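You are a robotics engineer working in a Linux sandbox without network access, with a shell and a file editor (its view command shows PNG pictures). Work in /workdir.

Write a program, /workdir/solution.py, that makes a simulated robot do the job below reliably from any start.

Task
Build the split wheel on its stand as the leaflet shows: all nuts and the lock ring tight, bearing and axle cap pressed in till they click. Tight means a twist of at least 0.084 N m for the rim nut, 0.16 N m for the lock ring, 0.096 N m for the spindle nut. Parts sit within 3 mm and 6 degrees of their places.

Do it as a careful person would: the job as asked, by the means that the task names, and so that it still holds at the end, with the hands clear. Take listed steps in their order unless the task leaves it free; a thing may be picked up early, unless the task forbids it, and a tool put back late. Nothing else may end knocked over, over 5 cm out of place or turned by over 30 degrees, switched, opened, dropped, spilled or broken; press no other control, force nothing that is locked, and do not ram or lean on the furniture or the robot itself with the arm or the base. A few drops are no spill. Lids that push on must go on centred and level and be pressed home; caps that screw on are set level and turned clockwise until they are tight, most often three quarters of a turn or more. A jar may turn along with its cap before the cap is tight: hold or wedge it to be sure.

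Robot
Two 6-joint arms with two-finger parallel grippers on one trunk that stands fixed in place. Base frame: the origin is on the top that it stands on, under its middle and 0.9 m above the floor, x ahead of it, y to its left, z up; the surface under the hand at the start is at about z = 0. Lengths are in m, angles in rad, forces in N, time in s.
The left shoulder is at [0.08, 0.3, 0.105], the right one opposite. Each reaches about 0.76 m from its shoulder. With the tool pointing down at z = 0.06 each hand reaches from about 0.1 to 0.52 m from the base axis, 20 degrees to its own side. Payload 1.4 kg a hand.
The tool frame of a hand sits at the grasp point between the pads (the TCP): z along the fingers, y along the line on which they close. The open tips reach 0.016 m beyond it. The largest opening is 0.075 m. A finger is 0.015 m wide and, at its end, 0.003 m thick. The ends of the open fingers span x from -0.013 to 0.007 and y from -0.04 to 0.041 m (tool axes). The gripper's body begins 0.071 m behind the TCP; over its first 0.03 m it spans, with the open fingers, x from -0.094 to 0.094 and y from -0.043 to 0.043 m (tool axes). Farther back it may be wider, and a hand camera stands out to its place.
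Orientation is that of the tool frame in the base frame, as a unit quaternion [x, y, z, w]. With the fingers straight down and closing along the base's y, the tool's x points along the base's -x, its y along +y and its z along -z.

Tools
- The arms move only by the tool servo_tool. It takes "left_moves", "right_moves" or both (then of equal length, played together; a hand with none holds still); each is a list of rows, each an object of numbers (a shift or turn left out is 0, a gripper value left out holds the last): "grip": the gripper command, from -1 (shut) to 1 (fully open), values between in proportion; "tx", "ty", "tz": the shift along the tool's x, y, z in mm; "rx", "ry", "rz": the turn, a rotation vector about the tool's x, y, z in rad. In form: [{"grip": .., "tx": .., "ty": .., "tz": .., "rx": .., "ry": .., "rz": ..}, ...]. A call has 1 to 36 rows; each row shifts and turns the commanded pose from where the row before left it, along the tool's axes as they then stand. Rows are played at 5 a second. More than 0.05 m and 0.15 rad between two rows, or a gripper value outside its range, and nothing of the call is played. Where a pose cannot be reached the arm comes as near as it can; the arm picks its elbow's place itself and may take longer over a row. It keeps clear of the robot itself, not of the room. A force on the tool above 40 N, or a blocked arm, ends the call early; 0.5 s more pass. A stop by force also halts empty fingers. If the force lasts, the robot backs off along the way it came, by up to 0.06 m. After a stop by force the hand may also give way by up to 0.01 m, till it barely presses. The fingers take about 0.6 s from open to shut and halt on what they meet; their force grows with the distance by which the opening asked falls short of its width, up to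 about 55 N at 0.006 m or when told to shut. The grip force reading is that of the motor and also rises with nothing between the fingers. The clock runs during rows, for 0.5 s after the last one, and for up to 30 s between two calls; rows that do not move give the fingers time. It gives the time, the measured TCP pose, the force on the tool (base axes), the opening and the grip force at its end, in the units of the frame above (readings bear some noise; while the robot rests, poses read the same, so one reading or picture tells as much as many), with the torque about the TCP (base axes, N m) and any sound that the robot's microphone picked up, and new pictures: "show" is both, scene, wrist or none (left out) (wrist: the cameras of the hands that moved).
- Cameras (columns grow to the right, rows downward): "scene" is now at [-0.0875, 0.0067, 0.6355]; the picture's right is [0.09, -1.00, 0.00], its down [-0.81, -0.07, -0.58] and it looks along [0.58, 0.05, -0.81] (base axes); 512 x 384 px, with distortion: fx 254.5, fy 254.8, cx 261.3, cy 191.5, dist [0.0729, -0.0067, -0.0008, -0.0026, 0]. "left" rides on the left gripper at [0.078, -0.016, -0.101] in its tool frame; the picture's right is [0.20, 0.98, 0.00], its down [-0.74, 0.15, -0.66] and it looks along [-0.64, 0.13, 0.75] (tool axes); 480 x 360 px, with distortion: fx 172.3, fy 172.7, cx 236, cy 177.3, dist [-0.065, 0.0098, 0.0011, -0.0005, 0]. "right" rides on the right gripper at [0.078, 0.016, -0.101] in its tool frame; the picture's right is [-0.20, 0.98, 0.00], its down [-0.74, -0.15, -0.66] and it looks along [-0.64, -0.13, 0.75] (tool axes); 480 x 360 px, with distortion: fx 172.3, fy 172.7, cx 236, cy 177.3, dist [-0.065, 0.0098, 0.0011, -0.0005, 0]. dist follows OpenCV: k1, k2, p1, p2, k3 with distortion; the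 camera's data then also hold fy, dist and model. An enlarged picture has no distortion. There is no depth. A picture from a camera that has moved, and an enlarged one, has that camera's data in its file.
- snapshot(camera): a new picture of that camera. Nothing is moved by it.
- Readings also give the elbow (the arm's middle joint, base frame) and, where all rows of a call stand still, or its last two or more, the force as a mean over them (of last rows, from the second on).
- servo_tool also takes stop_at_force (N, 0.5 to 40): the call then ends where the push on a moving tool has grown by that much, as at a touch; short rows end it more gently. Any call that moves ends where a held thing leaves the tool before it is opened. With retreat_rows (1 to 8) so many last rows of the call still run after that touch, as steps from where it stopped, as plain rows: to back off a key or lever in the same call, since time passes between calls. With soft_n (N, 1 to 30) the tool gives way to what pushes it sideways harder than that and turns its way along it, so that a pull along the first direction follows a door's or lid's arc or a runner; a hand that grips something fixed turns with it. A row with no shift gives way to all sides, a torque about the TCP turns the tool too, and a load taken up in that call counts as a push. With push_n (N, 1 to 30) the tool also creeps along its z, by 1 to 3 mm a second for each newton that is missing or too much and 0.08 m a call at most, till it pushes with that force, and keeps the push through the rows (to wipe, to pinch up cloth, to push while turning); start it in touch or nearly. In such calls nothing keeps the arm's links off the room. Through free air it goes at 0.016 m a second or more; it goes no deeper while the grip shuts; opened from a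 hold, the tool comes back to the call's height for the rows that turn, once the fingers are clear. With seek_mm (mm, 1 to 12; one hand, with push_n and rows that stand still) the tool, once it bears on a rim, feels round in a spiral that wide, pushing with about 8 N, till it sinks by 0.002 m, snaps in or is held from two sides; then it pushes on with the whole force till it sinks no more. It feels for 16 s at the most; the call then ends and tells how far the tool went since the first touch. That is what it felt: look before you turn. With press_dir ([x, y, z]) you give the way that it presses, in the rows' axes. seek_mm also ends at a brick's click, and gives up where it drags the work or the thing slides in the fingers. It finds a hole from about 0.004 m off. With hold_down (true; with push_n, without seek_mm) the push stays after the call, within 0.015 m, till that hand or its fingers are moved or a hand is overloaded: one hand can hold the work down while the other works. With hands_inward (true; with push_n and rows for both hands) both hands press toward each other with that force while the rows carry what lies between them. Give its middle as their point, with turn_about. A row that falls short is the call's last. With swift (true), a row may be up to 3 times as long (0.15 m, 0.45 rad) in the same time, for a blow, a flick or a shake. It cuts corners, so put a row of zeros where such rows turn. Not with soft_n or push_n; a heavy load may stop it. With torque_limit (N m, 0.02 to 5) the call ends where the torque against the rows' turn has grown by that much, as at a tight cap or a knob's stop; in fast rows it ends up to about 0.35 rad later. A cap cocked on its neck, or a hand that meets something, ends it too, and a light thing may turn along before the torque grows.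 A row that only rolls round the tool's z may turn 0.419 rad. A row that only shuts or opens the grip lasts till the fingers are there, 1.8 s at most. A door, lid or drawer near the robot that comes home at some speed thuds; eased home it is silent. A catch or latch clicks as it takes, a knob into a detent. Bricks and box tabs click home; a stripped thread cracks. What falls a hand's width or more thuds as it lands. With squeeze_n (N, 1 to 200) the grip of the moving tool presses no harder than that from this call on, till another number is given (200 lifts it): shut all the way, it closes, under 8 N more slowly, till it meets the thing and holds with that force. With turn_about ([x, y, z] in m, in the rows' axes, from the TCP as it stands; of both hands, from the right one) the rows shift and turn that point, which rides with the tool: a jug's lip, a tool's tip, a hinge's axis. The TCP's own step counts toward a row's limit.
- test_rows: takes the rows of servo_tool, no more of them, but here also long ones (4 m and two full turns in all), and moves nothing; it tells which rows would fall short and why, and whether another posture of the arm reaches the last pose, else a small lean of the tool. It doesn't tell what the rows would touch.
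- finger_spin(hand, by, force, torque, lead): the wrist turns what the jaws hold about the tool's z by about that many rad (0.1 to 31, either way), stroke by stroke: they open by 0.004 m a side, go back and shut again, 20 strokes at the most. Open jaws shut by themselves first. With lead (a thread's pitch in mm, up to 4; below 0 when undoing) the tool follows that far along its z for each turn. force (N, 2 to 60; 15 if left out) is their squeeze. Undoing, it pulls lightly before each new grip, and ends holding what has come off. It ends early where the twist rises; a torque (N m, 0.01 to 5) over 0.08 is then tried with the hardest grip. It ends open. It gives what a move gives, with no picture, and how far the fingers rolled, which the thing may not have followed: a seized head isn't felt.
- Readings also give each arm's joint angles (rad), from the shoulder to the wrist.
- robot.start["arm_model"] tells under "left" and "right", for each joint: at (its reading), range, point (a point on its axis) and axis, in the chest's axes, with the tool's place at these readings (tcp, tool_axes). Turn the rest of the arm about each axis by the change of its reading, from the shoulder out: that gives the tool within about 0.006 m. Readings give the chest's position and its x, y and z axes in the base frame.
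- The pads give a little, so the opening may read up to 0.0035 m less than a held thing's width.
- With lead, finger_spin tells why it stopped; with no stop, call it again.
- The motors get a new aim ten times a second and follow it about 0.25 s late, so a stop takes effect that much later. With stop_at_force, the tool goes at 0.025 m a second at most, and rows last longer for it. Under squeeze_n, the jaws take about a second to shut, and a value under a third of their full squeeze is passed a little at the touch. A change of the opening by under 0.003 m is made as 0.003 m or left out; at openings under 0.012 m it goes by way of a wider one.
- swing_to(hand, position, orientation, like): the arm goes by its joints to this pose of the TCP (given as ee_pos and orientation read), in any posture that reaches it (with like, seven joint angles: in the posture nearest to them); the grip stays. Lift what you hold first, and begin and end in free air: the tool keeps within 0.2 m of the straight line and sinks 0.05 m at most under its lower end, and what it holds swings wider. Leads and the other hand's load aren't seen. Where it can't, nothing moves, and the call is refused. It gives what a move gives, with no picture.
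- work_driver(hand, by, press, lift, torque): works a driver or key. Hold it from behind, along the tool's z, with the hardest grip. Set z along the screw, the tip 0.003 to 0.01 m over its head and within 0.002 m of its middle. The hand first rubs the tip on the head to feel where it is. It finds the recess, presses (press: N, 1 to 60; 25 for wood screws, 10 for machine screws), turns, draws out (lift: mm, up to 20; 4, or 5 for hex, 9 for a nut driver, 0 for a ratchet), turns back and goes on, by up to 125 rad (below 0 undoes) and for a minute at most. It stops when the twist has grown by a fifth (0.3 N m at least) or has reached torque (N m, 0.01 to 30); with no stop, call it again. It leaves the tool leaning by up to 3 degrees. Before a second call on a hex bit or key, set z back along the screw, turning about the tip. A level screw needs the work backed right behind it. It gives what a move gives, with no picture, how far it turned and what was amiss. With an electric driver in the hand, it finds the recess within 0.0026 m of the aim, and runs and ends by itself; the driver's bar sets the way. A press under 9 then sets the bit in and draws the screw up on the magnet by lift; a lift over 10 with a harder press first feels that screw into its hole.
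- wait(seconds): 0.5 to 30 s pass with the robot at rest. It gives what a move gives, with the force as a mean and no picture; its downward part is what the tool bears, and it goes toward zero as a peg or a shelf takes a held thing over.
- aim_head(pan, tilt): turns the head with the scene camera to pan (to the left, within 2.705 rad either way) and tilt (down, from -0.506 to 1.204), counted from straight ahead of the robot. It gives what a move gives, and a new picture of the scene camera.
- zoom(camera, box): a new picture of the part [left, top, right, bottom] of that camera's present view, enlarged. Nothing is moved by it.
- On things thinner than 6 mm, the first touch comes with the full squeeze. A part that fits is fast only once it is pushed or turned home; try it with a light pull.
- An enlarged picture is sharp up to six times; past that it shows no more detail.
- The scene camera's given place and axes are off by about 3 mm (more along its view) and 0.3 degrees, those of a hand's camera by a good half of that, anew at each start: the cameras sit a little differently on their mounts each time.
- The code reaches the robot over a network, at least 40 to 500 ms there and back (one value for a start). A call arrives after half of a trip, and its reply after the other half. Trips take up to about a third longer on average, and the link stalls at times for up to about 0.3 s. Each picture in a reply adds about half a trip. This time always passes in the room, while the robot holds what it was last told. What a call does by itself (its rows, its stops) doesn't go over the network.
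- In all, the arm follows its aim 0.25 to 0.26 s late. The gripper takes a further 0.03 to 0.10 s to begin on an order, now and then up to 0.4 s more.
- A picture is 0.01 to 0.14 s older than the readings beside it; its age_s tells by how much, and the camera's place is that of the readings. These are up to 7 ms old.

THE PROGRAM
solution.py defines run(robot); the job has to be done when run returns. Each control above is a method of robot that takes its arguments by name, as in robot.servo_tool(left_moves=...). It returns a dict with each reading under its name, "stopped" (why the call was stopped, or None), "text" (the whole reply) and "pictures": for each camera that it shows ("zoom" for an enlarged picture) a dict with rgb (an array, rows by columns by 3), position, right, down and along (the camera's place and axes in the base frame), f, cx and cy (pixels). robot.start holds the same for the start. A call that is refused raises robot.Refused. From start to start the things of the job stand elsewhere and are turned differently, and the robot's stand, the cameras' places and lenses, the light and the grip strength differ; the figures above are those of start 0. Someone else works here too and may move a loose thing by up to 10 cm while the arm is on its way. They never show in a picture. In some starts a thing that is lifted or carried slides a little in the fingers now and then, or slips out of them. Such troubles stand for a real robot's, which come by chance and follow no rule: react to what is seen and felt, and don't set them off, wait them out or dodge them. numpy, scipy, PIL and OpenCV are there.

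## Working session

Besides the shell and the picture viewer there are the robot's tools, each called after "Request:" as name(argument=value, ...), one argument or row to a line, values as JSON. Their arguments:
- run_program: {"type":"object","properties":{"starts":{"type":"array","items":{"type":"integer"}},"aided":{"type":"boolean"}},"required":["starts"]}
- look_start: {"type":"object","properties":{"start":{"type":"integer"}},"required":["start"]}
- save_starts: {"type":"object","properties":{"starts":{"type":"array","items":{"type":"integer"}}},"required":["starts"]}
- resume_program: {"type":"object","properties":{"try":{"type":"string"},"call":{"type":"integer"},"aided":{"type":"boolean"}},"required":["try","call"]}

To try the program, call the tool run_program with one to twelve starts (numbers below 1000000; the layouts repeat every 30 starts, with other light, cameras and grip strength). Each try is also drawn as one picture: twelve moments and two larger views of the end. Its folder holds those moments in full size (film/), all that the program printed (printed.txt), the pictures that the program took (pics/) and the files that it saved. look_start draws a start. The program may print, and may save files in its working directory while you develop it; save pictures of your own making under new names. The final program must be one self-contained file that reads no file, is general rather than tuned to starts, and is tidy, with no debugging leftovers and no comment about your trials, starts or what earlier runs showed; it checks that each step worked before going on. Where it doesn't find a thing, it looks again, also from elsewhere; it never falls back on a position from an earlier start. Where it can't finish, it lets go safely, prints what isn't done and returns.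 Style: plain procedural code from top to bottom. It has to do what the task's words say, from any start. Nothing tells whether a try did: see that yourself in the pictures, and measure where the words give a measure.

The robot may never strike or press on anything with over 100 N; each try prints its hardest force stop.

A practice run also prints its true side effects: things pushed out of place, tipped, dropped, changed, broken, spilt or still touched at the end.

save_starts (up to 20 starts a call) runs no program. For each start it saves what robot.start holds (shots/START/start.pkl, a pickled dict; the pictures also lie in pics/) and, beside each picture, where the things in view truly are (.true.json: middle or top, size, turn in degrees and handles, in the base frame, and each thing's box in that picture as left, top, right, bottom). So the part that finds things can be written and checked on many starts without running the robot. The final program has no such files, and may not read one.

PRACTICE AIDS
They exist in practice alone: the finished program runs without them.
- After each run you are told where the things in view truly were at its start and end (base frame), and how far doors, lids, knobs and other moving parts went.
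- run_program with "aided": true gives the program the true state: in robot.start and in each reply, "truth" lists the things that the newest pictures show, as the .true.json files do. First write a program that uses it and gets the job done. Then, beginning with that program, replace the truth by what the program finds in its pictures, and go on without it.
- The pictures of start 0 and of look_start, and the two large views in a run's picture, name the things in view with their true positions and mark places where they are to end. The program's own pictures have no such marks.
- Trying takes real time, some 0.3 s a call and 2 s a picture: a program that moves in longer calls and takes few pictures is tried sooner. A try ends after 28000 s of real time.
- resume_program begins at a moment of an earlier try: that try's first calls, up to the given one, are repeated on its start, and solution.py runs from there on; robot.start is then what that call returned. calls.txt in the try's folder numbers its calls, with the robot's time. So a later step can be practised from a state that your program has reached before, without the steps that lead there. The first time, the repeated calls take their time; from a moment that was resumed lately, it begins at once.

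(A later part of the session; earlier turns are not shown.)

```bash
cd /workdir; ls; wc -l src/*; cat src/a_head.py src/b_vision.py
```

```text
ba.py
dev.py
devtail.py
dv.py
exp1.py
exp2.py
kin.py
mk.sh
mock.py
mont.py
pics
runs
shots
solution.py
src
src_v1
start0
trk.py
  244 src/a_head.py
  198 src/b_vision.py
  121 src/c_arm.py
  139 src/d_look.py
  183 src/e_move.py
   19 src/f_survey.py
   77 src/g_plan.py
  132 src/h_work.py
   28 src/i_fasten.py
 1141 total
"""Builds the split wheel on its stand, step by step as the leaflet shows.

The scene camera maps the kit. Each hand then calibrates itself against that map with its own
camera, and every grasp and fitting is aimed by matching models of the parts to a close picture.
"""
from types import SimpleNamespace as Thing

import cv2
import numpy as np
from scipy.ndimage import map_coordinates
from scipy.spatial.transform import Rotation

MM = 0.001
DEG = np.pi / 180
UP = np.array([0.0, 0.0, 1.0])
BOARD = 9 * MM
TIP = 16 * MM
OPENING = 75 * MM
STUD_CIRCLE = 50 * MM


def ring(inner, outer, height, outer_bevel=0.0, inner_bevel=0.0):
    half = [(inner, inner_bevel), (inner + inner_bevel, 0), (outer - outer_bevel, 0), (outer, outer_bevel)]
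    return list(dict.fromkeys(half + [(r, height - z) for r, z in half[::-1]]))


def bolt_circle(radius, count, first):
    angles = (first + np.arange(count) * 360 / count) * DEG
    return [(radius * np.cos(a), radius * np.sin(a)) for a in angles]


# Shapes in mm. profile: the (radius, height) outline that is turned about the part's axis;
# marks: further circles (radius, height, x, y); corners: the radii of the corners of a polygon that
# stands for the outermost wall; period: the turn after which it looks the same.
SHAPES = {
    "hub": dict(profile=[(0, 0), (25, 0), (25, 16.2), (68.8, 16.2), (68.8, 18.3), (61, 18.4), (61, 46),
                         (59.05, 50.4), (17, 50.4), (17, 93.6), (15.8, 95.2), (13.9, 95.2), (13.2, 88),
                         (9.3, 88), (9.3, 49), (5, 49), (5, 126.2), (4.4, 127.1), (0, 127.1)], period=90),
    "stud": dict(profile=[(0, 0), (3.9, 0), (3.9, 21.6), (3, 22.9), (0, 22.9)]),
    "tyre": dict(profile=[(61.5, 2), (70, 0), (80, 0.5), (88.4, 4.8), (91.6, 12), (92, 18.5), (91.6, 25),
                          (88.4, 32.2), (80, 36.5), (70, 37), (61.5, 35)]),
    "outer rim": dict(profile=[(17.6, 0), (59, 0), (59, 6), (68.7, 6), (68.7, 9), (23, 9), (23, 19), (17.6, 19)],
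                      marks=[(4.55, 9, x, y) for x, y in bolt_circle(50, 4, 45)], period=90),
    "rim washer": dict(profile=ring(4.3, 8.5, 2.1, 0.5, 0.5)),
    "rim nut": dict(profile=ring(4.3, 6.5, 10), corners=[7.5] * 6, period=60),
    "disc spacer": dict(profile=ring(17.6, 22.5, 8.1, 0.6, 0.6)),
    "brake rotor": dict(profile=[(17.6, 0), (54.9, 0), (54.9, 2.7), (23.7, 2.7), (23.7, 9), (17.6, 9)]),
    "lock ring": dict(profile=[(18.6, 0), (22.8, 0), (22.8, 9), (17.2, 9), (17.2, 1.8)], corners=[24, 22.8] * 30, period=12),
    "spacer tube": dict(profile=ring(5.7, 8, 38, 0.4, 0.6)),
    "hub bearing": dict(profile=ring(5.2, 13, 8, 0.8, 0.5), marks=[(10.6, 8, 0, 0), (6.9, 8, 0, 0)]),
    "axle spacer": dict(profile=ring(5.3, 9, 10, 0.4, 0.8)),
    "wide washer": dict(profile=ring(5.3, 12.5, 3, 0.4, 0.8)),
    "spindle nut": dict(profile=ring(5.3, 8.5, 9), corners=[9.8] * 6, period=60),
    "axle cap": dict(profile=[(0, 0), (8, 0), (8.5, 0.5), (8.5, 10.9), (5.5, 14.1), (0, 14.1)]),
}


# ---------------------------------------------------------------- poses

def pose(position=(0, 0, 0), turn=(0, 0, 0)):
    """A 4 x 4 pose from a position and a rotation vector."""
    T = np.eye(4)
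    T[:3, :3] = Rotation.from_rotvec(turn).as_matrix()
    T[:3, 3] = position
    return T


def nudged(T, step):
    """T shifted by step[:3] and turned about its own origin by step[3:], both in the outer axes."""
    out = pose(T[:3, 3] + step[:3], step[3:])
    out[:3, :3] = out[:3, :3] @ T[:3, :3]
    return out


def about_z(angle):
    return pose(turn=(0, 0, angle))


def raised(T, height):
    return pose(height * UP) @ T


def difference(A, B):
    """The step that nudges B into A."""
    turn = Rotation.from_matrix(A[..., :3, :3] @ np.swapaxes(B[..., :3, :3], -1, -2)).as_rotvec()
    return np.concatenate([A[..., :3, 3] - B[..., :3, 3], turn], -1)


def inverse(T):
    return np.linalg.inv(T)


def carried(T, points):
    return points @ np.swapaxes(T[..., :3, :3], -1, -2) + T[..., None, :3, 3]


def unit(v):
    return v / (np.linalg.norm(v, axis=-1, keepdims=True) + 1e-12)


def heading(T):
    return np.arctan2(T[1, 0], T[0, 0])


def lean(T):
    return np.arccos(np.clip(T[2, 2], -1, 1))


def wrapped(angle, period=2 * np.pi):
    return (angle + period / 2) % period - period / 2


def spread(xy=0.0, z=0.0, tilt=0.0, yaw=0.0):
    """The covariance of a pose from its uncertainties in mm and degrees."""
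    return np.diag(np.array([xy * MM, xy * MM, z * MM, tilt * DEG, tilt * DEG, yaw * DEG]) ** 2)


# ---------------------------------------------------------------- models of the parts and the fingers

def profile_of(kind):
    return np.array(SHAPES[kind]["profile"], float) * MM


def radius_of(kind):
    return profile_of(kind)[:, 0].max()


def height_of(kind):
    return profile_of(kind)[:, 1].max()


def section_of(kind):
    """The signed distance (m) to the profile, on a grid of 0.25 mm that begins 20 mm under the foot."""
    shape = SHAPES[kind]
    if "section" not in shape:
        corners = np.array(shape["profile"], float) + [0, 20]
        filled = np.zeros((corners.max(0)[::-1] * 4 + 80).astype(int), np.uint8)
        cv2.fillPoly(filled, [np.rint(corners * 4).astype(np.int32)], 1)
        outside, inside = (cv2.distanceTransform(m, cv2.DIST_L2, 5) for m in (1 - filled, filled))
        shape["section"] = (outside - np.maximum(inside - 1, 0)) * MM / 4
    return shape["section"]


def distance_to(kind, points):
    """How far points in the part's own frame lie outside it."""
    section = section_of(kind)
    cells = np.rint(np.stack([points[..., 2] * 4000 + 80, np.hypot(points[..., 0], points[..., 1]) * 4000], -1))
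    inside = np.clip(cells, 0, np.array(section.shape) - 1).astype(int)
    return section[inside[..., 0], inside[..., 1]] + np.abs(cells - inside).max(-1) / 4000


def solids_of(part):
    """The (kind, pose) pairs that make up a part."""
    solids = [(part.kind, part.pose)]
    if part.kind == "hub":
        solids += [("stud", part.pose @ pose((x, y, 50.4 * MM))) for x, y in bolt_circle(STUD_CIRCLE, 4, 45)]
    return solids


def outline(kind, eye, spacing):
    """Points and tangents of the edges and silhouettes that face the eye, all in the part's frame."""
    shape, profile = SHAPES[kind], profile_of(kind)
    sides = np.roll(profile, -1, 0) - profile
    normals = unit(np.c_[sides[:, 1], -sides[:, 0]])
    points, tangents = [], []

    def add_circle(radius, centre, faces=None):
        angles = np.linspace(0, 2 * np.pi, int(np.clip(2 * np.pi * radius / spacing, 16, 160)), endpoint=False)
        out = np.c_[np.cos(angles), np.sin(angles), 0 * angles]
        on = out * radius + centre
        keep = np.ones(len(on), bool)
        if faces is not None:
            a, b = (((eye - on) * (out * n[0] + UP * n[1])).sum(1) > 0 for n in faces)
            keep = (a != b) | (a & b & (faces[0] @ faces[1] < 0.5))
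        points.append(on[keep])
        tangents.append(np.cross(UP, out)[keep])

    def add_line(a, b):
        count = int(np.clip(np.linalg.norm(b - a) / spacing, 2, 20))
        points.append(np.linspace(a, b, count + 2)[1:-1])
        tangents.append(np.tile(unit(b - a), (count, 1)))

    for i, (r, z) in enumerate(profile):
        before, after = normals[i - 1], normals[i]
        if r == 0 or before[0] * after[1] <= before[1] * after[0]:
            continue
        if "corners" in shape and r == profile[:, 0].max():
            radii = np.array(shape["corners"]) * MM
            corners = np.c_[radii[:, None] * bolt_circle(1, len(radii), 0), np.full(len(radii), z)]
            ends = np.roll(corners, -1, 0)
            facing = ((eye - corners) * np.cross(ends - corners, UP)).sum(1) > 0
            for k in range(len(radii)):
                if facing[k] or (eye[2] - z) * (2 * (z > 0) - 1) > 0:
                    add_line(corners[k], ends[k])
                if z == 0 and facing[k] != facing[k - 1] and radii[k] == radii.max():
                    add_line(corners[k], corners[k] + UP * sides[i, 1])
            continue
        add_circle(r, UP * z, (before, after))
        if after[0] > 0.9999 and sides[i, 1] > 3 * MM and np.hypot(*eye[:2]) > r:
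            for side in (1, -1):
                angle = np.arctan2(eye[1], eye[0]) + side * np.arccos(r / np.hypot(*eye[:2]))
                foot = np.array([r * np.cos(angle), r * np.sin(angle), z])
                add_line(foot, foot + UP * sides[i, 1])
    for r, z, x, y in shape.get("marks", []):
        add_circle(r * MM, np.array([x, y, z]) * MM)
    return np.vstack(points), np.vstack(tangents)


def finger_back(z):
    """The tool x of a finger's sloping edge at the tool z."""
    return np.interp(z, np.array([-60, -40, -20, 0, 16]) * MM, np.array([-94, -62, -41, -20, -5]) * MM)


def finger_thickness(z):
    return np.interp(z, np.array([-60, -20, 16]) * MM, np.array([27, 10, 3]) * MM)


def in_fingers(points, width):
    """Which points of the tool frame lie in the fingers or the gripper's body, with a little to spare."""
    x, y, z = points[..., 0], np.abs(points[..., 1]) - width / 2, points[..., 2]
    return ((z < TIP + MM) & (x < 8 * MM) & (x > finger_back(z) - MM)
            & ((y > -0.5 * MM) | (z < -58 * MM)) & (y < finger_thickness(z) + 1.5 * MM))


def hidden(points, eye, solids, tool=None, width=0.0):
    """Which points the solids or the fingers hide from the eye."""
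    rays, reach = unit(eye - points), np.linalg.norm(eye - points, axis=1)
    out = np.zeros(len(points), bool)
    if tool is not None:
        steps = np.arange(70, 160, 1.5) * MM
        along = carried(inverse(tool), eye - steps[:, None] * rays[:, None])
        out = (in_fingers(along, width) & (steps < reach[:, None] + MM)).any(1)
    for kind, T in solids:
        size = np.hypot(radius_of(kind), height_of(kind) / 2)
        steps = np.cumsum(np.minimum(0.3 * 1.15 ** np.arange(100), 2.5)) * MM
        steps = steps[steps < 2 * size]
        start, way = carried(inverse(T), points), rays @ T[:3, :3]
        to_middle = UP * height_of(kind) / 2 - start
        nearest = np.clip((to_middle * way).sum(1), 0, reach)
        near = ~out & (np.linalg.norm(to_middle - nearest[:, None] * way, axis=1) < size)
        lengths = np.maximum(nearest[near] - size, 0)[:, None] + steps
        along = start[near, None] + lengths[..., None] * way[near, None]
        out[near] = (distance_to(kind, along) < -0.2 * MM).any(1)
    return out


# ---------------------------------------------------------------- pictures

def camera_pose(picture):
    T = pose(picture["position"])
    T[:3, :3] = Rotation.from_matrix(np.c_[picture["right"], picture["down"], picture["along"]]).as_matrix()
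    return T


def view_of(picture, camera):
    """An enlarged picture, ready for matching, as taken from the given camera pose."""
    rgb = picture["rgb"].astype(np.float32)
    return Thing(pose=camera, f=picture["f"], centre=np.array([picture["cx"], picture["cy"]]), rgb=rgb,
                 tones=np.sqrt(cv2.GaussianBlur(rgb, (0, 0), 0.8) + 10), edges=None, blurred={})


def project(view, points):
    seen = carried(inverse(view.pose), points)
    return view.centre + view.f * seen[..., :2] / np.maximum(seen[..., 2:], 1e-3)


def in_view(view, points, margin=4):
    pixels = project(view, points)
    return ((pixels > margin) & (pixels < np.array(view.rgb.shape[1::-1]) - 1 - margin)).all(-1)


def zoom_box(lens, camera, points, least):
    """The box of the plain picture that holds the points, at least so many pixels wide."""
    seen = carried(inverse(camera), np.asarray(points, float))
    xy = np.clip(seen[:, :2] / np.maximum(seen[:, 2:], 1e-3), -1.6, 1.6)
    r2 = (xy ** 2).sum(1, keepdims=True)
    pixels = [lens["cx"], lens["cy"]] + lens["f"] * xy * (1 + lens["dist"][0] * r2 + lens["dist"][1] * r2 ** 2)
    size = np.array(lens["rgb"].shape[1::-1])
    low, high = np.clip(pixels.min(0), 0, size), np.clip(pixels.max(0), 0, size)
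    half = size * np.clip(((high - low) / size).max(), least / size[0], 0.8) / 2
    middle = np.clip((low + high) / 2, half, size - half)
    return [int(v) for v in np.r_[middle - half, middle + half]]


def edges_of(view):
    """Edge strength from 0 to 1 for each of eight directions."""
    if view.edges is None:
        gx, gy = cv2.Sobel(view.tones, -1, 1, 0) / 8, cv2.Sobel(view.tones, -1, 0, 1) / 8
        xx, xy, yy = (gx * gx).sum(2), (gx * gy).sum(2), (gy * gy).sum(2)
        strength, direction = np.sqrt(xx + yy), np.arctan2(2 * xy, xx - yy)
        crest = np.clip(2.5 * (strength / (cv2.GaussianBlur(strength, (0, 0), 2.5) + 0.01) - 0.8), 0, 1)
        weight = crest * (xx + yy) / (xx + yy + 0.2 ** 2)
        view.edges = np.array([weight * np.exp(4 * (np.cos(direction - k * np.pi / 4) - 1)) for k in range(8)], np.float32)
    return view.edges


def direction_bins(normals):
    return np.rint(np.arctan2(normals[:, 1], normals[:, 0]) / (np.pi / 8)).astype(int) % 8


def nearest_edges(view, pixels, normals, reach):
    """How far along each normal the picture's edge lies, and whether there is one."""
    steps = np.arange(-reach - 1, reach + 1.1, 0.5)
    line = pixels[:, None] + steps[:, None] * normals[:, None]
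    tones = np.stack([map_coordinates(view.tones[..., c], [line[..., 1], line[..., 0]], order=1, mode="nearest")
                      for c in range(3)], -1)
    slope = np.linalg.norm(tones[:, 2:] - tones[:, :-2], axis=-1)
    peaks = (slope[:, 1:-1] >= slope[:, :-2]) & (slope[:, 1:-1] > slope[:, 2:])
    best = np.argmax(peaks * slope[:, 1:-1] * np.exp(-(steps[2:-2] / reach) ** 2), 1) + 1
    a, b, c = (slope[np.arange(len(best)), best + k] for k in (-1, 0, 1))
    return steps[best + 1] + 0.25 * (a - c) / np.minimum(a - 2 * b + c, -1e-6), peaks.any(1) & (b > 0.12)


def visible_edges(view, parts, others, tool=None, width=0.0):
    """For each part, the points and tangents (in its own frame) of the edges that the view shows."""
    eye, found = view.pose[:3, 3], []
    solids = [solid for part in list(parts) + list(others) for solid in solids_of(part)]
    for part in parts:
        points, tangents = [], []
        for kind, T in solids_of(part):
            on, along = outline(kind, carried(inverse(T), eye[None])[0], 4 * np.linalg.norm(T[:3, 3] - eye) / view.f)
            points.append(carried(T, on))
            tangents.append(along @ T[:3, :3].T)
        points, tangents = np.vstack(points), np.vstack(tangents)
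        keep = in_view(view, points)
        if keep.any():
            keep[keep] = ~hidden(points[keep], eye, solids, tool, width)
        found.append((carried(inverse(part.pose), points[keep]), tangents[keep] @ part.pose[:3, :3]))
    return found


def pixel_motion(view, points, centre):
    """How the pixels of the points move with a step about the centre: an array of n x 2 x 6."""
    seen = carried(inverse(view.pose), points)
    axes = view.pose[:3, :3].T
    shift = view.f / seen[:, 2, None, None] * (axes[:2] - (seen[:, :2] / seen[:, 2:])[..., None] * axes[2])
    return np.concatenate([shift, np.cross((points - centre)[:, None], shift)], -1)


def edge_pixels(view, points, tangents):
    pixels = project(view, points)
    along = unit(project(view, points + 0.1 * MM * tangents) - pixels)
    return pixels, np.c_[along[:, 1], -along[:, 0]]


def root_of(covariance):
    values, vectors = np.linalg.eigh(covariance)
    keep = values > 1e-12
    return vectors[:, keep] * np.sqrt(values[keep])


def search_step(view, points, tangents, centre, covariance):
    """The step that best lays the edges on the picture, by a random search that narrows down."""
    root, rng = root_of(covariance), np.random.default_rng(len(points))
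    if len(points) < 12 or root.size == 0:
        return np.zeros(6)
    chosen = rng.permutation(len(points))[:350]
    pixels, normals = edge_pixels(view, points[chosen], tangents[chosen])
    motion = (pixel_motion(view, points[chosen], centre) @ root).astype(np.float32)
    effect = np.einsum("nai,naj->ij", motion, motion) / len(motion)
    mean, scatter, bins = np.zeros(len(effect)), np.eye(len(effect)), direction_bins(normals)
    for attempt in range(16):
        blur = np.sqrt(np.trace(effect @ scatter))
        if blur < 0.8:
            break
        shrink = max(1, int(blur / 6))
        maps = np.array([cv2.GaussianBlur(cv2.resize(m, None, fx=1 / shrink, fy=1 / shrink, interpolation=cv2.INTER_AREA),
                                          (0, 0), max(0.2 * blur / shrink, 0.6)) for m in edges_of(view)])
        tries = rng.multivariate_normal(mean, scatter, 1200 if attempt else 5000).astype(np.float32)
        u, v = (np.clip((pixels[:, k] + 0.5 + tries @ motion[:, k].T) / shrink, 0, maps.shape[2 - k] - 1).astype(int)
                for k in (0, 1))
        score = np.log(maps[bins, v, u].mean(1) + 1e-4) - 0.006 * (tries ** 2).sum(1)
        elite = tries[np.argsort(-score)[:45]]
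        mean, scatter = elite.mean(0), 0.2 * scatter + 0.9 * np.atleast_2d(np.cov(elite.T))
    return root @ mean


def edge_support(view, pixels, bins, blur):
    """The mean edge strength under rows of pixels, each in its direction."""
    if blur not in view.blurred:
        view.blurred[blur] = np.array([cv2.GaussianBlur(m, (0, 0), blur) for m in edges_of(view)])
    maps = view.blurred[blur]
    u, v = (np.clip(pixels[..., k] + 0.5, 0, maps.shape[2 - k] - 1).astype(int) for k in (0, 1))
    return maps[bins, v, u].mean(-1)


def search_turn(view, T, points, tangents, doubt):
    """The turn about the axis of T that best lays holes, studs and corners on the picture."""
    points, tangents = carried(inverse(T), points), tangents @ T[:3, :3]
    telling = np.abs((unit(np.cross(UP, points)) * tangents).sum(1)) < 0.85
    telling &= np.hypot(points[:, 0], points[:, 1]) > 6 * MM
    if telling.sum() < 8 or doubt < 1.2 * DEG:
        return 0.0
    angles, scores = np.linspace(-1, 1, 121) * min(3 * doubt, 45 * DEG), []
    for angle in angles:
        turned = T @ about_z(angle)
        pixels, normals = edge_pixels(view, carried(turned, points[telling]), tangents[telling] @ turned[:3, :3].T)
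        scores.append(edge_support(view, pixels, direction_bins(normals), 1.2) * np.exp(-0.02 * (angle / doubt) ** 2))
    return angles[np.argmax(scores)]


def refine(sightings, movers, reaches=(4, 3, 2, 2)):
    """Fits poses to edges. Each mover has a pose, the pose expected of it, and that one's covariance.

    A sighting has a view, edges in a part's frame, place() that gives that part's and the camera's
    pose, and the movers (with a sign) that move the part in the picture. Leaves each mover's pose
    and remaining covariance, and each sighting's share of edges that matched.
    """
    roots = [root_of(m.doubt) for m in movers]
    ends = np.cumsum([0] + [root.shape[1] for root in roots])
    column = {id(m): (slice(ends[i], ends[i + 1]), roots[i]) for i, m in enumerate(movers)}
    sightings = [s for s in sightings if len(s.points)]
    for reach in reaches if sightings else ():
        rows, offsets, found = [], [], []
        for s in sightings:
            T, s.view.pose = s.place()
            points = carried(T, s.points)
            pixels, normals = edge_pixels(s.view, points, s.tangents @ T[:3, :3].T)
            offset, ok = nearest_edges(s.view, pixels, normals, reach)
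            row = np.zeros((len(points), ends[-1]))
            for mover, sign, frame in s.movers:
                span, root = column[id(mover)]
                axes = np.kron(np.eye(2), frame[:3, :3])
                motion = pixel_motion(s.view, points, (frame @ mover.pose)[:3, 3])
                row[:, span] = sign * np.einsum("na,nai->ni", normals, motion) @ axes @ root
            rows.append(row), offsets.append(offset), found.append(ok & in_view(s.view, points, 2))
        rows, offsets, found = np.vstack(rows), np.concatenate(offsets), np.concatenate(found)
        pull = np.concatenate([np.linalg.lstsq(root, difference(m.expected, m.pose), rcond=None)[0]
                               for m, root in zip(movers, roots)])
        change = np.zeros(ends[-1])
        for scale in reach / np.array([1.5, 2.5, 3.0]):
            weights = found / (1 + ((offsets - rows @ change) / scale) ** 2) ** 2 / 1.5 ** 2
            remaining = np.linalg.inv(rows.T @ (rows * weights[:, None]) + np.eye(ends[-1]))
            change = remaining @ (rows.T @ (weights * offsets) + pull)
        for m in movers:
            span, root = column[id(m)]
            m.pose, m.left = nudged(m.pose, root @ change[span]), root @ remaining[span, span] @ root.T
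        matched = found & (np.abs(offsets - rows @ change) < 1.0)
        for s, part in zip(sightings, np.split(matched, np.cumsum([len(s.points) for s in sightings]))):
            s.match = part.mean()
    for s in sightings:
        s.view.pose = s.place()[1]
```

```bash
cd /workdir; cat src/c_arm.py src/d_look.py
```

```text
# ---------------------------------------------------------------- the arm and its calibration

JOINTS = [0, 1, 3, 4, 5, 6]


def screw(axes, points, angles):
    """The motions of turning by the angles about the axes through the points."""
    T = np.tile(np.eye(4), (len(angles), 1, 1))
    T[:, :3, :3] = Rotation.from_rotvec(angles[:, None] * axes).as_matrix()
    T[:, :3, 3] = points - T[:, :3, :3] @ points
    return T


def links(arm, q, errors=None):
    """For rows of joint angles: the motion of each link from the model's posture, and the tool's pose.

    The errors hold a small step for each joint and the tool, and how far three joints sag under their lever.
    """
    q = np.atleast_2d(q)
    T, chain = np.eye(4), []
    if errors is not None:
        errors = np.broadcast_to(errors, (len(q), 45))
        ideal, tool = links(arm, q)
        wrist = carried(ideal[4], arm.points[5:])[:, 0]
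        q = q.copy()
        for k in (1, 2, 3):
            lever = wrist - carried(ideal[k], arm.points[k:k + 1])[:, 0]
            q[:, k] += errors[:, 41 + k] * (np.hypot(lever[:, 0], lever[:, 1]) - 0.25 * (k < 3)) / 0.25
    for k in range(7):
        if errors is not None:
            centre = arm.points[k] if k < 6 else arm.home[:3, 3]
            slip = np.tile(np.eye(4), (len(q), 1, 1))
            slip[:, :3, :3] = Rotation.from_rotvec(errors[:, 6 * k + 3:6 * k + 6].copy()).as_matrix()
            slip[:, :3, 3] = centre - slip[:, :3, :3] @ centre + errors[:, 6 * k:6 * k + 3]
            T = T @ slip
        if k < 6:
            T = T @ screw(arm.axes[k], arm.points[k], q[:, k] - arm.rest[k])
            chain.append(T)
    return chain, T @ arm.home


def joints_for(arm, targets):
    """Joint readings that truly bring the tool to each target, and how far they stay from their limits."""
    targets = np.reshape(targets, (-1, 4, 4))
    wrist = carried(targets, carried(inverse(arm.home), arm.points[5:]))[:, 0] - arm.points[0]
    bearing = np.arctan2(wrist[:, 1], wrist[:, 0])
    q = np.tile([0, 0.6, 1.2, 1.2, np.pi / 2, 0], (len(targets), 1))
    q[:, 0] = bearing * np.sign(arm.axes[0, 2])
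    q[:, 5] = wrapped(np.arctan2(-targets[:, 0, 1], targets[:, 1, 1]) - bearing) * np.sign(arm.axes[5, 2])
    for _ in range(9):
        chain, tool = links(arm, q, arm.errors)
        miss = difference(targets, tool)
        if np.abs(miss).max() < 2e-5:
            break
        axes = np.stack([T[:, :3, :3] @ axis for T, axis in zip(chain, arm.axes)], 1)
        points = np.stack([carried(T, point[None])[:, 0] for T, point in zip(chain, arm.points)], 1)
        J = np.concatenate([np.cross(axes, tool[:, None, :3, 3] - points), axes], 2)
        step = np.linalg.solve(J @ np.swapaxes(J, 1, 2) + 1e-5 * np.eye(6), J @ miss[..., None])[..., 0]
        q += step / np.maximum(1, np.abs(step).max(1, keepdims=True) / 0.4)
    room = np.minimum(q - arm.limits[:, 0], arm.limits[:, 1] - q).min(1)
    return q, np.where(np.abs(miss).max(1) < 0.5 * MM, room, -1.0)


def note_readings(arm, reply):
    arm.reading = pose(reply[arm.name + "_ee_pos"], Rotation.from_quat(reply[arm.name + "_orientation"]).as_rotvec())
    arm.q = np.array(reply[arm.name + "_joint angles"])[JOINTS]
    arm.width = reply[arm.name + "_grip_width"]
    arm.force = np.array(reply[arm.name + "_wrist_force"])


def make_arm(robot, name):
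    start, model = robot.start, robot.start["arm_model"][name]
    chest = pose(start["chest position"])
    chest[:3, :3] = np.array(start["chest axes"]).T
    home = pose(model["tcp"], Rotation.from_matrix(np.array(model["tool_axes"]).T).as_rotvec())
    arm = Thing(name=name, home=chest @ home, rest=np.array(model["at"])[JOINTS],
                limits=np.array(model["range"])[JOINTS], lens=start["pictures"][name],
                axes=unit(np.array(model["axis"])[JOINTS] @ chest[:3, :3].T),
                points=carried(chest, np.array(model["point"])[JOINTS]),
                errors=np.zeros(45), play=np.zeros(6), lead=np.zeros(6), held=None, grip=None, calibrated=False)
    note_readings(arm, start)
    arm.aim = arm.reading
    arm.mount = inverse(arm.reading) @ camera_pose(arm.lens)
    arm.doubt = np.zeros((45, 45))
    for k in range(7):
        block = spread(7, 5, 0.7, 0.7) if k == 0 else spread(1, 1, 0.25, 0.25)
        if k < 6:
            block[3:, 3:] += np.outer(arm.axes[k], arm.axes[k]) * (1.8 * DEG) ** 2
        arm.doubt[6 * k:6 * k + 6, 6 * k:6 * k + 6] = block
    arm.doubt[42:, 42:] = np.eye(3) * (0.6 * DEG) ** 2
    return arm


def modelled_tool(arm):
    return links(arm, arm.q, arm.errors)[1][0] @ inverse(links(arm, arm.q)[1][0]) @ arm.reading


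def tool_pose(arm):
    """Where the tool truly is: the reading, the calibration, and what the last look showed beyond both."""
    return nudged(modelled_tool(arm), arm.play)


def error_effects(arm):
    tools = links(arm, np.tile(arm.q, (46, 1)), arm.errors + 1e-5 * np.eye(46, 45))[1]
    return difference(tools[:45], tools[45]).T / 1e-5


def tool_doubt(arm):
    effects = error_effects(arm)
    return effects @ arm.doubt @ effects.T + spread(0.6, 0.5, 0.15, 0.15)


def learn_tool(arm, seen, remaining):
    """Takes in a fit of the tool's pose that began from modelled_tool and tool_doubt."""
    doubt = tool_doubt(arm)
    gain = arm.doubt @ error_effects(arm).T @ np.linalg.inv(doubt)
    arm.errors = arm.errors + gain @ difference(seen, modelled_tool(arm))
    arm.doubt = arm.doubt - gain @ (doubt - remaining) @ gain.T
    arm.play = difference(seen, modelled_tool(arm))


# ---------------------------------------------------------------- looking with a hand's camera

def mover(T, doubt):
    return Thing(pose=T, expected=T, doubt=doubt, left=doubt)


def take_picture(world, arm, points, least):
    camera = modelled_tool(arm) @ arm.mount
    box = zoom_box(arm.lens, camera, points, least)
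    return view_of(world.robot.zoom(camera=arm.name, box=box)["pictures"]["zoom"], camera)


def match_view(world, arm, view, wanted=(), grip_doubt=None):
    """Fits the tool, the wheel's turn, the wanted parts (pairs of part and doubt) and the held part to a picture.

    Changes nothing. Returns the fit: these poses, and for each part its share of matched edges.
    """
    tool, wheel = mover(modelled_tool(arm), tool_doubt(arm)), mover(np.eye(4), spread(yaw=world.wheel_doubt))
    view.pose = tool.pose @ arm.mount
    doubts = {id(part): doubt for part, doubt in wanted}
    parts = [p for p in world.parts if p.state != "lost" and p is not arm.held and (
        id(p) in doubts or np.linalg.norm(project(view, p.pose[None, :3, 3])[0] - view.centre) < 2.5 * view.f)]
    fits = [mover(p.pose, doubts.get(id(p), p.doubt)) for p in parts]
    for fit, part in zip(fits, parts):
        fit.part, fit.frame = part, (wheel if part.state == "fitted" else None)
    if arm.held:
        fits.append(mover(arm.grip, grip_doubt))
        fits[-1].part, fits[-1].frame = arm.held, tool
    hub, outside = world.hub.pose, np.eye(4)

    def frame_of(fit):
        return hub @ wheel.pose @ inverse(hub) if fit.frame is wheel else tool.pose if fit.frame is tool else outside

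    def edges():
        view.pose = tool.pose @ arm.mount
        return visible_edges(view, [Thing(kind=f.part.kind, pose=frame_of(f) @ f.pose) for f in fits], [], tool.pose, arm.width)

    def gathered(members):
        view.pose = tool.pose @ arm.mount
        placed = [(frame_of(f) @ f.pose, *its) for f, its in zip(fits, seen) if any(f is m for m in members)]
        return (np.vstack([np.zeros((0, 3))] + [carried(T, on) for T, on, _ in placed]),
                np.vstack([np.zeros((0, 3))] + [along @ T[:3, :3].T for T, _, along in placed]))

    def search(members, moved, frame):
        """The step of the mover, given in the frame, that lays the members on the picture."""
        axes = np.kron(np.eye(2), frame[:3, :3])
        return axes.T @ search_step(view, *gathered(members), (frame @ moved.pose)[:3, 3], axes @ moved.doubt @ axes.T)

    def turn(members, moved, frame):
        doubt = np.sqrt(moved.pose[:3, 2] @ moved.doubt[3:, 3:] @ moved.pose[:3, 2])
        moved.pose = moved.pose @ about_z(search_turn(view, frame @ moved.pose, *gathered(members), doubt))

    def fit_edges(reaches):
        sightings = [Thing(view=view, points=on, tangents=along, match=0.0,
                           place=lambda fit=fit: (frame_of(fit) @ fit.pose, tool.pose @ arm.mount),
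                           movers=[(fit, 1, frame_of(fit))] + [(tool, -1, outside)] * (fit.frame is not tool)
                           + [(wheel, 1, hub)] * (fit.frame is wheel)) for fit, (on, along) in zip(fits, edges())]
        refine(sightings, [tool, wheel] + fits, reaches)
        return sightings

    seen = edges()
    free = [fit for fit in fits if id(fit.part) in doubts or fit.frame is tool]
    tool.pose = nudged(tool.pose, -search([f for f in fits if f.frame is not tool], tool, outside))
    for fit in free:
        fit.pose = nudged(fit.pose, search([fit], fit, frame_of(fit)))
    fit_edges((4, 3))
    turn([f for f in fits if f.frame is wheel], wheel, hub)
    for fit in free:
        if "period" in SHAPES[fit.part.kind]:
            turn([fit], fit, frame_of(fit))
    sightings = fit_edges((2.5, 2, 2))
    for fit, s in zip(fits, sightings):
        fit.match, fit.count, fit.placed = s.match, len(s.points), frame_of(fit) @ fit.pose
    around = [f for f in fits if f.frame is not tool]
    count = sum(f.count for f in around)
    return Thing(tool=tool, turn=hub @ wheel.pose @ inverse(hub), grip=fits[-1] if arm.held else None, count=count,
                 of={id(f.part): f for f in fits}, match=sum(f.match * f.count for f in around) / max(count, 1))


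def box_about(T, radius, height):
    return carried(T, np.array([(x, y, z) for x, y in bolt_circle(radius, 8, 0) for z in (0, height)]))


def look(world, arm, part=None, doubt=None, about=None, grip_doubt=None):
    """Looks at a part, at the held part and about further points. Takes in what matched and returns the fit."""
    margin = 12 * MM + 2 * np.sqrt(np.trace(tool_doubt(arm)[:2, :2]))
    points = [] if about is None else [about]
    if part:
        points.append(box_about(part.pose, radius_of(part.kind) + margin, height_of(part.kind)))
    if arm.held:
        points.append(box_about(tool_pose(arm) @ arm.grip, radius_of(arm.held.kind) + 4 * MM, height_of(arm.held.kind)))
    view = take_picture(world, arm, np.vstack(points), 100)
    wanted = [(part, doubt)] if part else []
    fit = match_view(world, arm, view, wanted, grip_doubt)
    if arm.held and fit.grip.match < 0.7:
        wider = match_view(world, arm, view, wanted, spread(3, 3, 6, 12 * ("period" in SHAPES[arm.held.kind])))
        fit = wider if wider.grip.match > fit.grip.match + 0.05 else fit
    if fit.match > 0.45:
        learn_tool(arm, fit.tool.pose, fit.tool.left)
        for fitted in (p for p in world.parts if p.state == "fitted"):
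            fitted.pose = fit.turn @ fitted.pose
    fit.part = fit.of.get(id(part))
    fit.seen = bool(part) and fit.part.count > 15 and fit.part.match > 0.5
    if fit.seen:
        part.pose = nudged(fit.part.placed, difference(tool_pose(arm), fit.tool.pose) * [1, 1, 1, 0, 0, 0])
    fit.holding = bool(arm.held) and fit.grip.count > 15 and fit.grip.match > 0.5
    if fit.holding:
        arm.grip = fit.grip.pose
    return fit


def fingertip_pixel(view, tip, root):
    """The end of the dark finger that points from root to about tip, in pixels."""
    light = view.rgb.max(2)
    pixels = np.stack(np.indices(light.shape)[::-1], -1)
    near = np.linalg.norm(pixels - tip, axis=-1) < 1.5 * np.linalg.norm(tip - root)
    dark = near & (light < np.percentile(light[near], [3, 60]).mean())
    labels = cv2.connectedComponents(dark.astype(np.uint8))[1]
    finger = pixels[labels == np.argmax(np.bincount(labels[dark], minlength=1))]
    ahead = finger @ unit(tip - root)
    return finger[ahead > ahead.max() - 3].mean(0)


def calibrate_mount(world, arm):
    """Finds where the hand's camera truly sits, from its view of the two fingertips. Returns whether it could."""
    tips, roots = (np.array([(7 * MM, side * (arm.width / 2 + out), z) for side in (1, -1)])
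                   for out, z in ((1.3 * MM, TIP), (2.5 * MM, 2 * MM)))
    view = take_picture(world, arm, carried(modelled_tool(arm), np.vstack([tips * 1.3, roots * [1, 1.3, -5]])), 100)
    view.pose = arm.mount
    pixels = np.array([fingertip_pixel(view, *pair) for pair in zip(project(view, tips), project(view, roots))])
    rays = np.c_[(pixels - view.centre) / view.f, [1, 1]] @ arm.mount[:3, :3].T
    depths = np.linalg.lstsq(rays.T * [1, -1], tips[0] - tips[1], rcond=None)[0]
    eyes = tips - depths[:, None] * rays
    if np.linalg.norm(eyes[0] - eyes[1]) > 1.2 * MM or np.linalg.norm(eyes.mean(0) - arm.mount[:3, 3]) > 8 * MM:
        return False
    arm.mount = pose(eyes.mean(0) - arm.mount[:3, 3]) @ arm.mount
    return True
```

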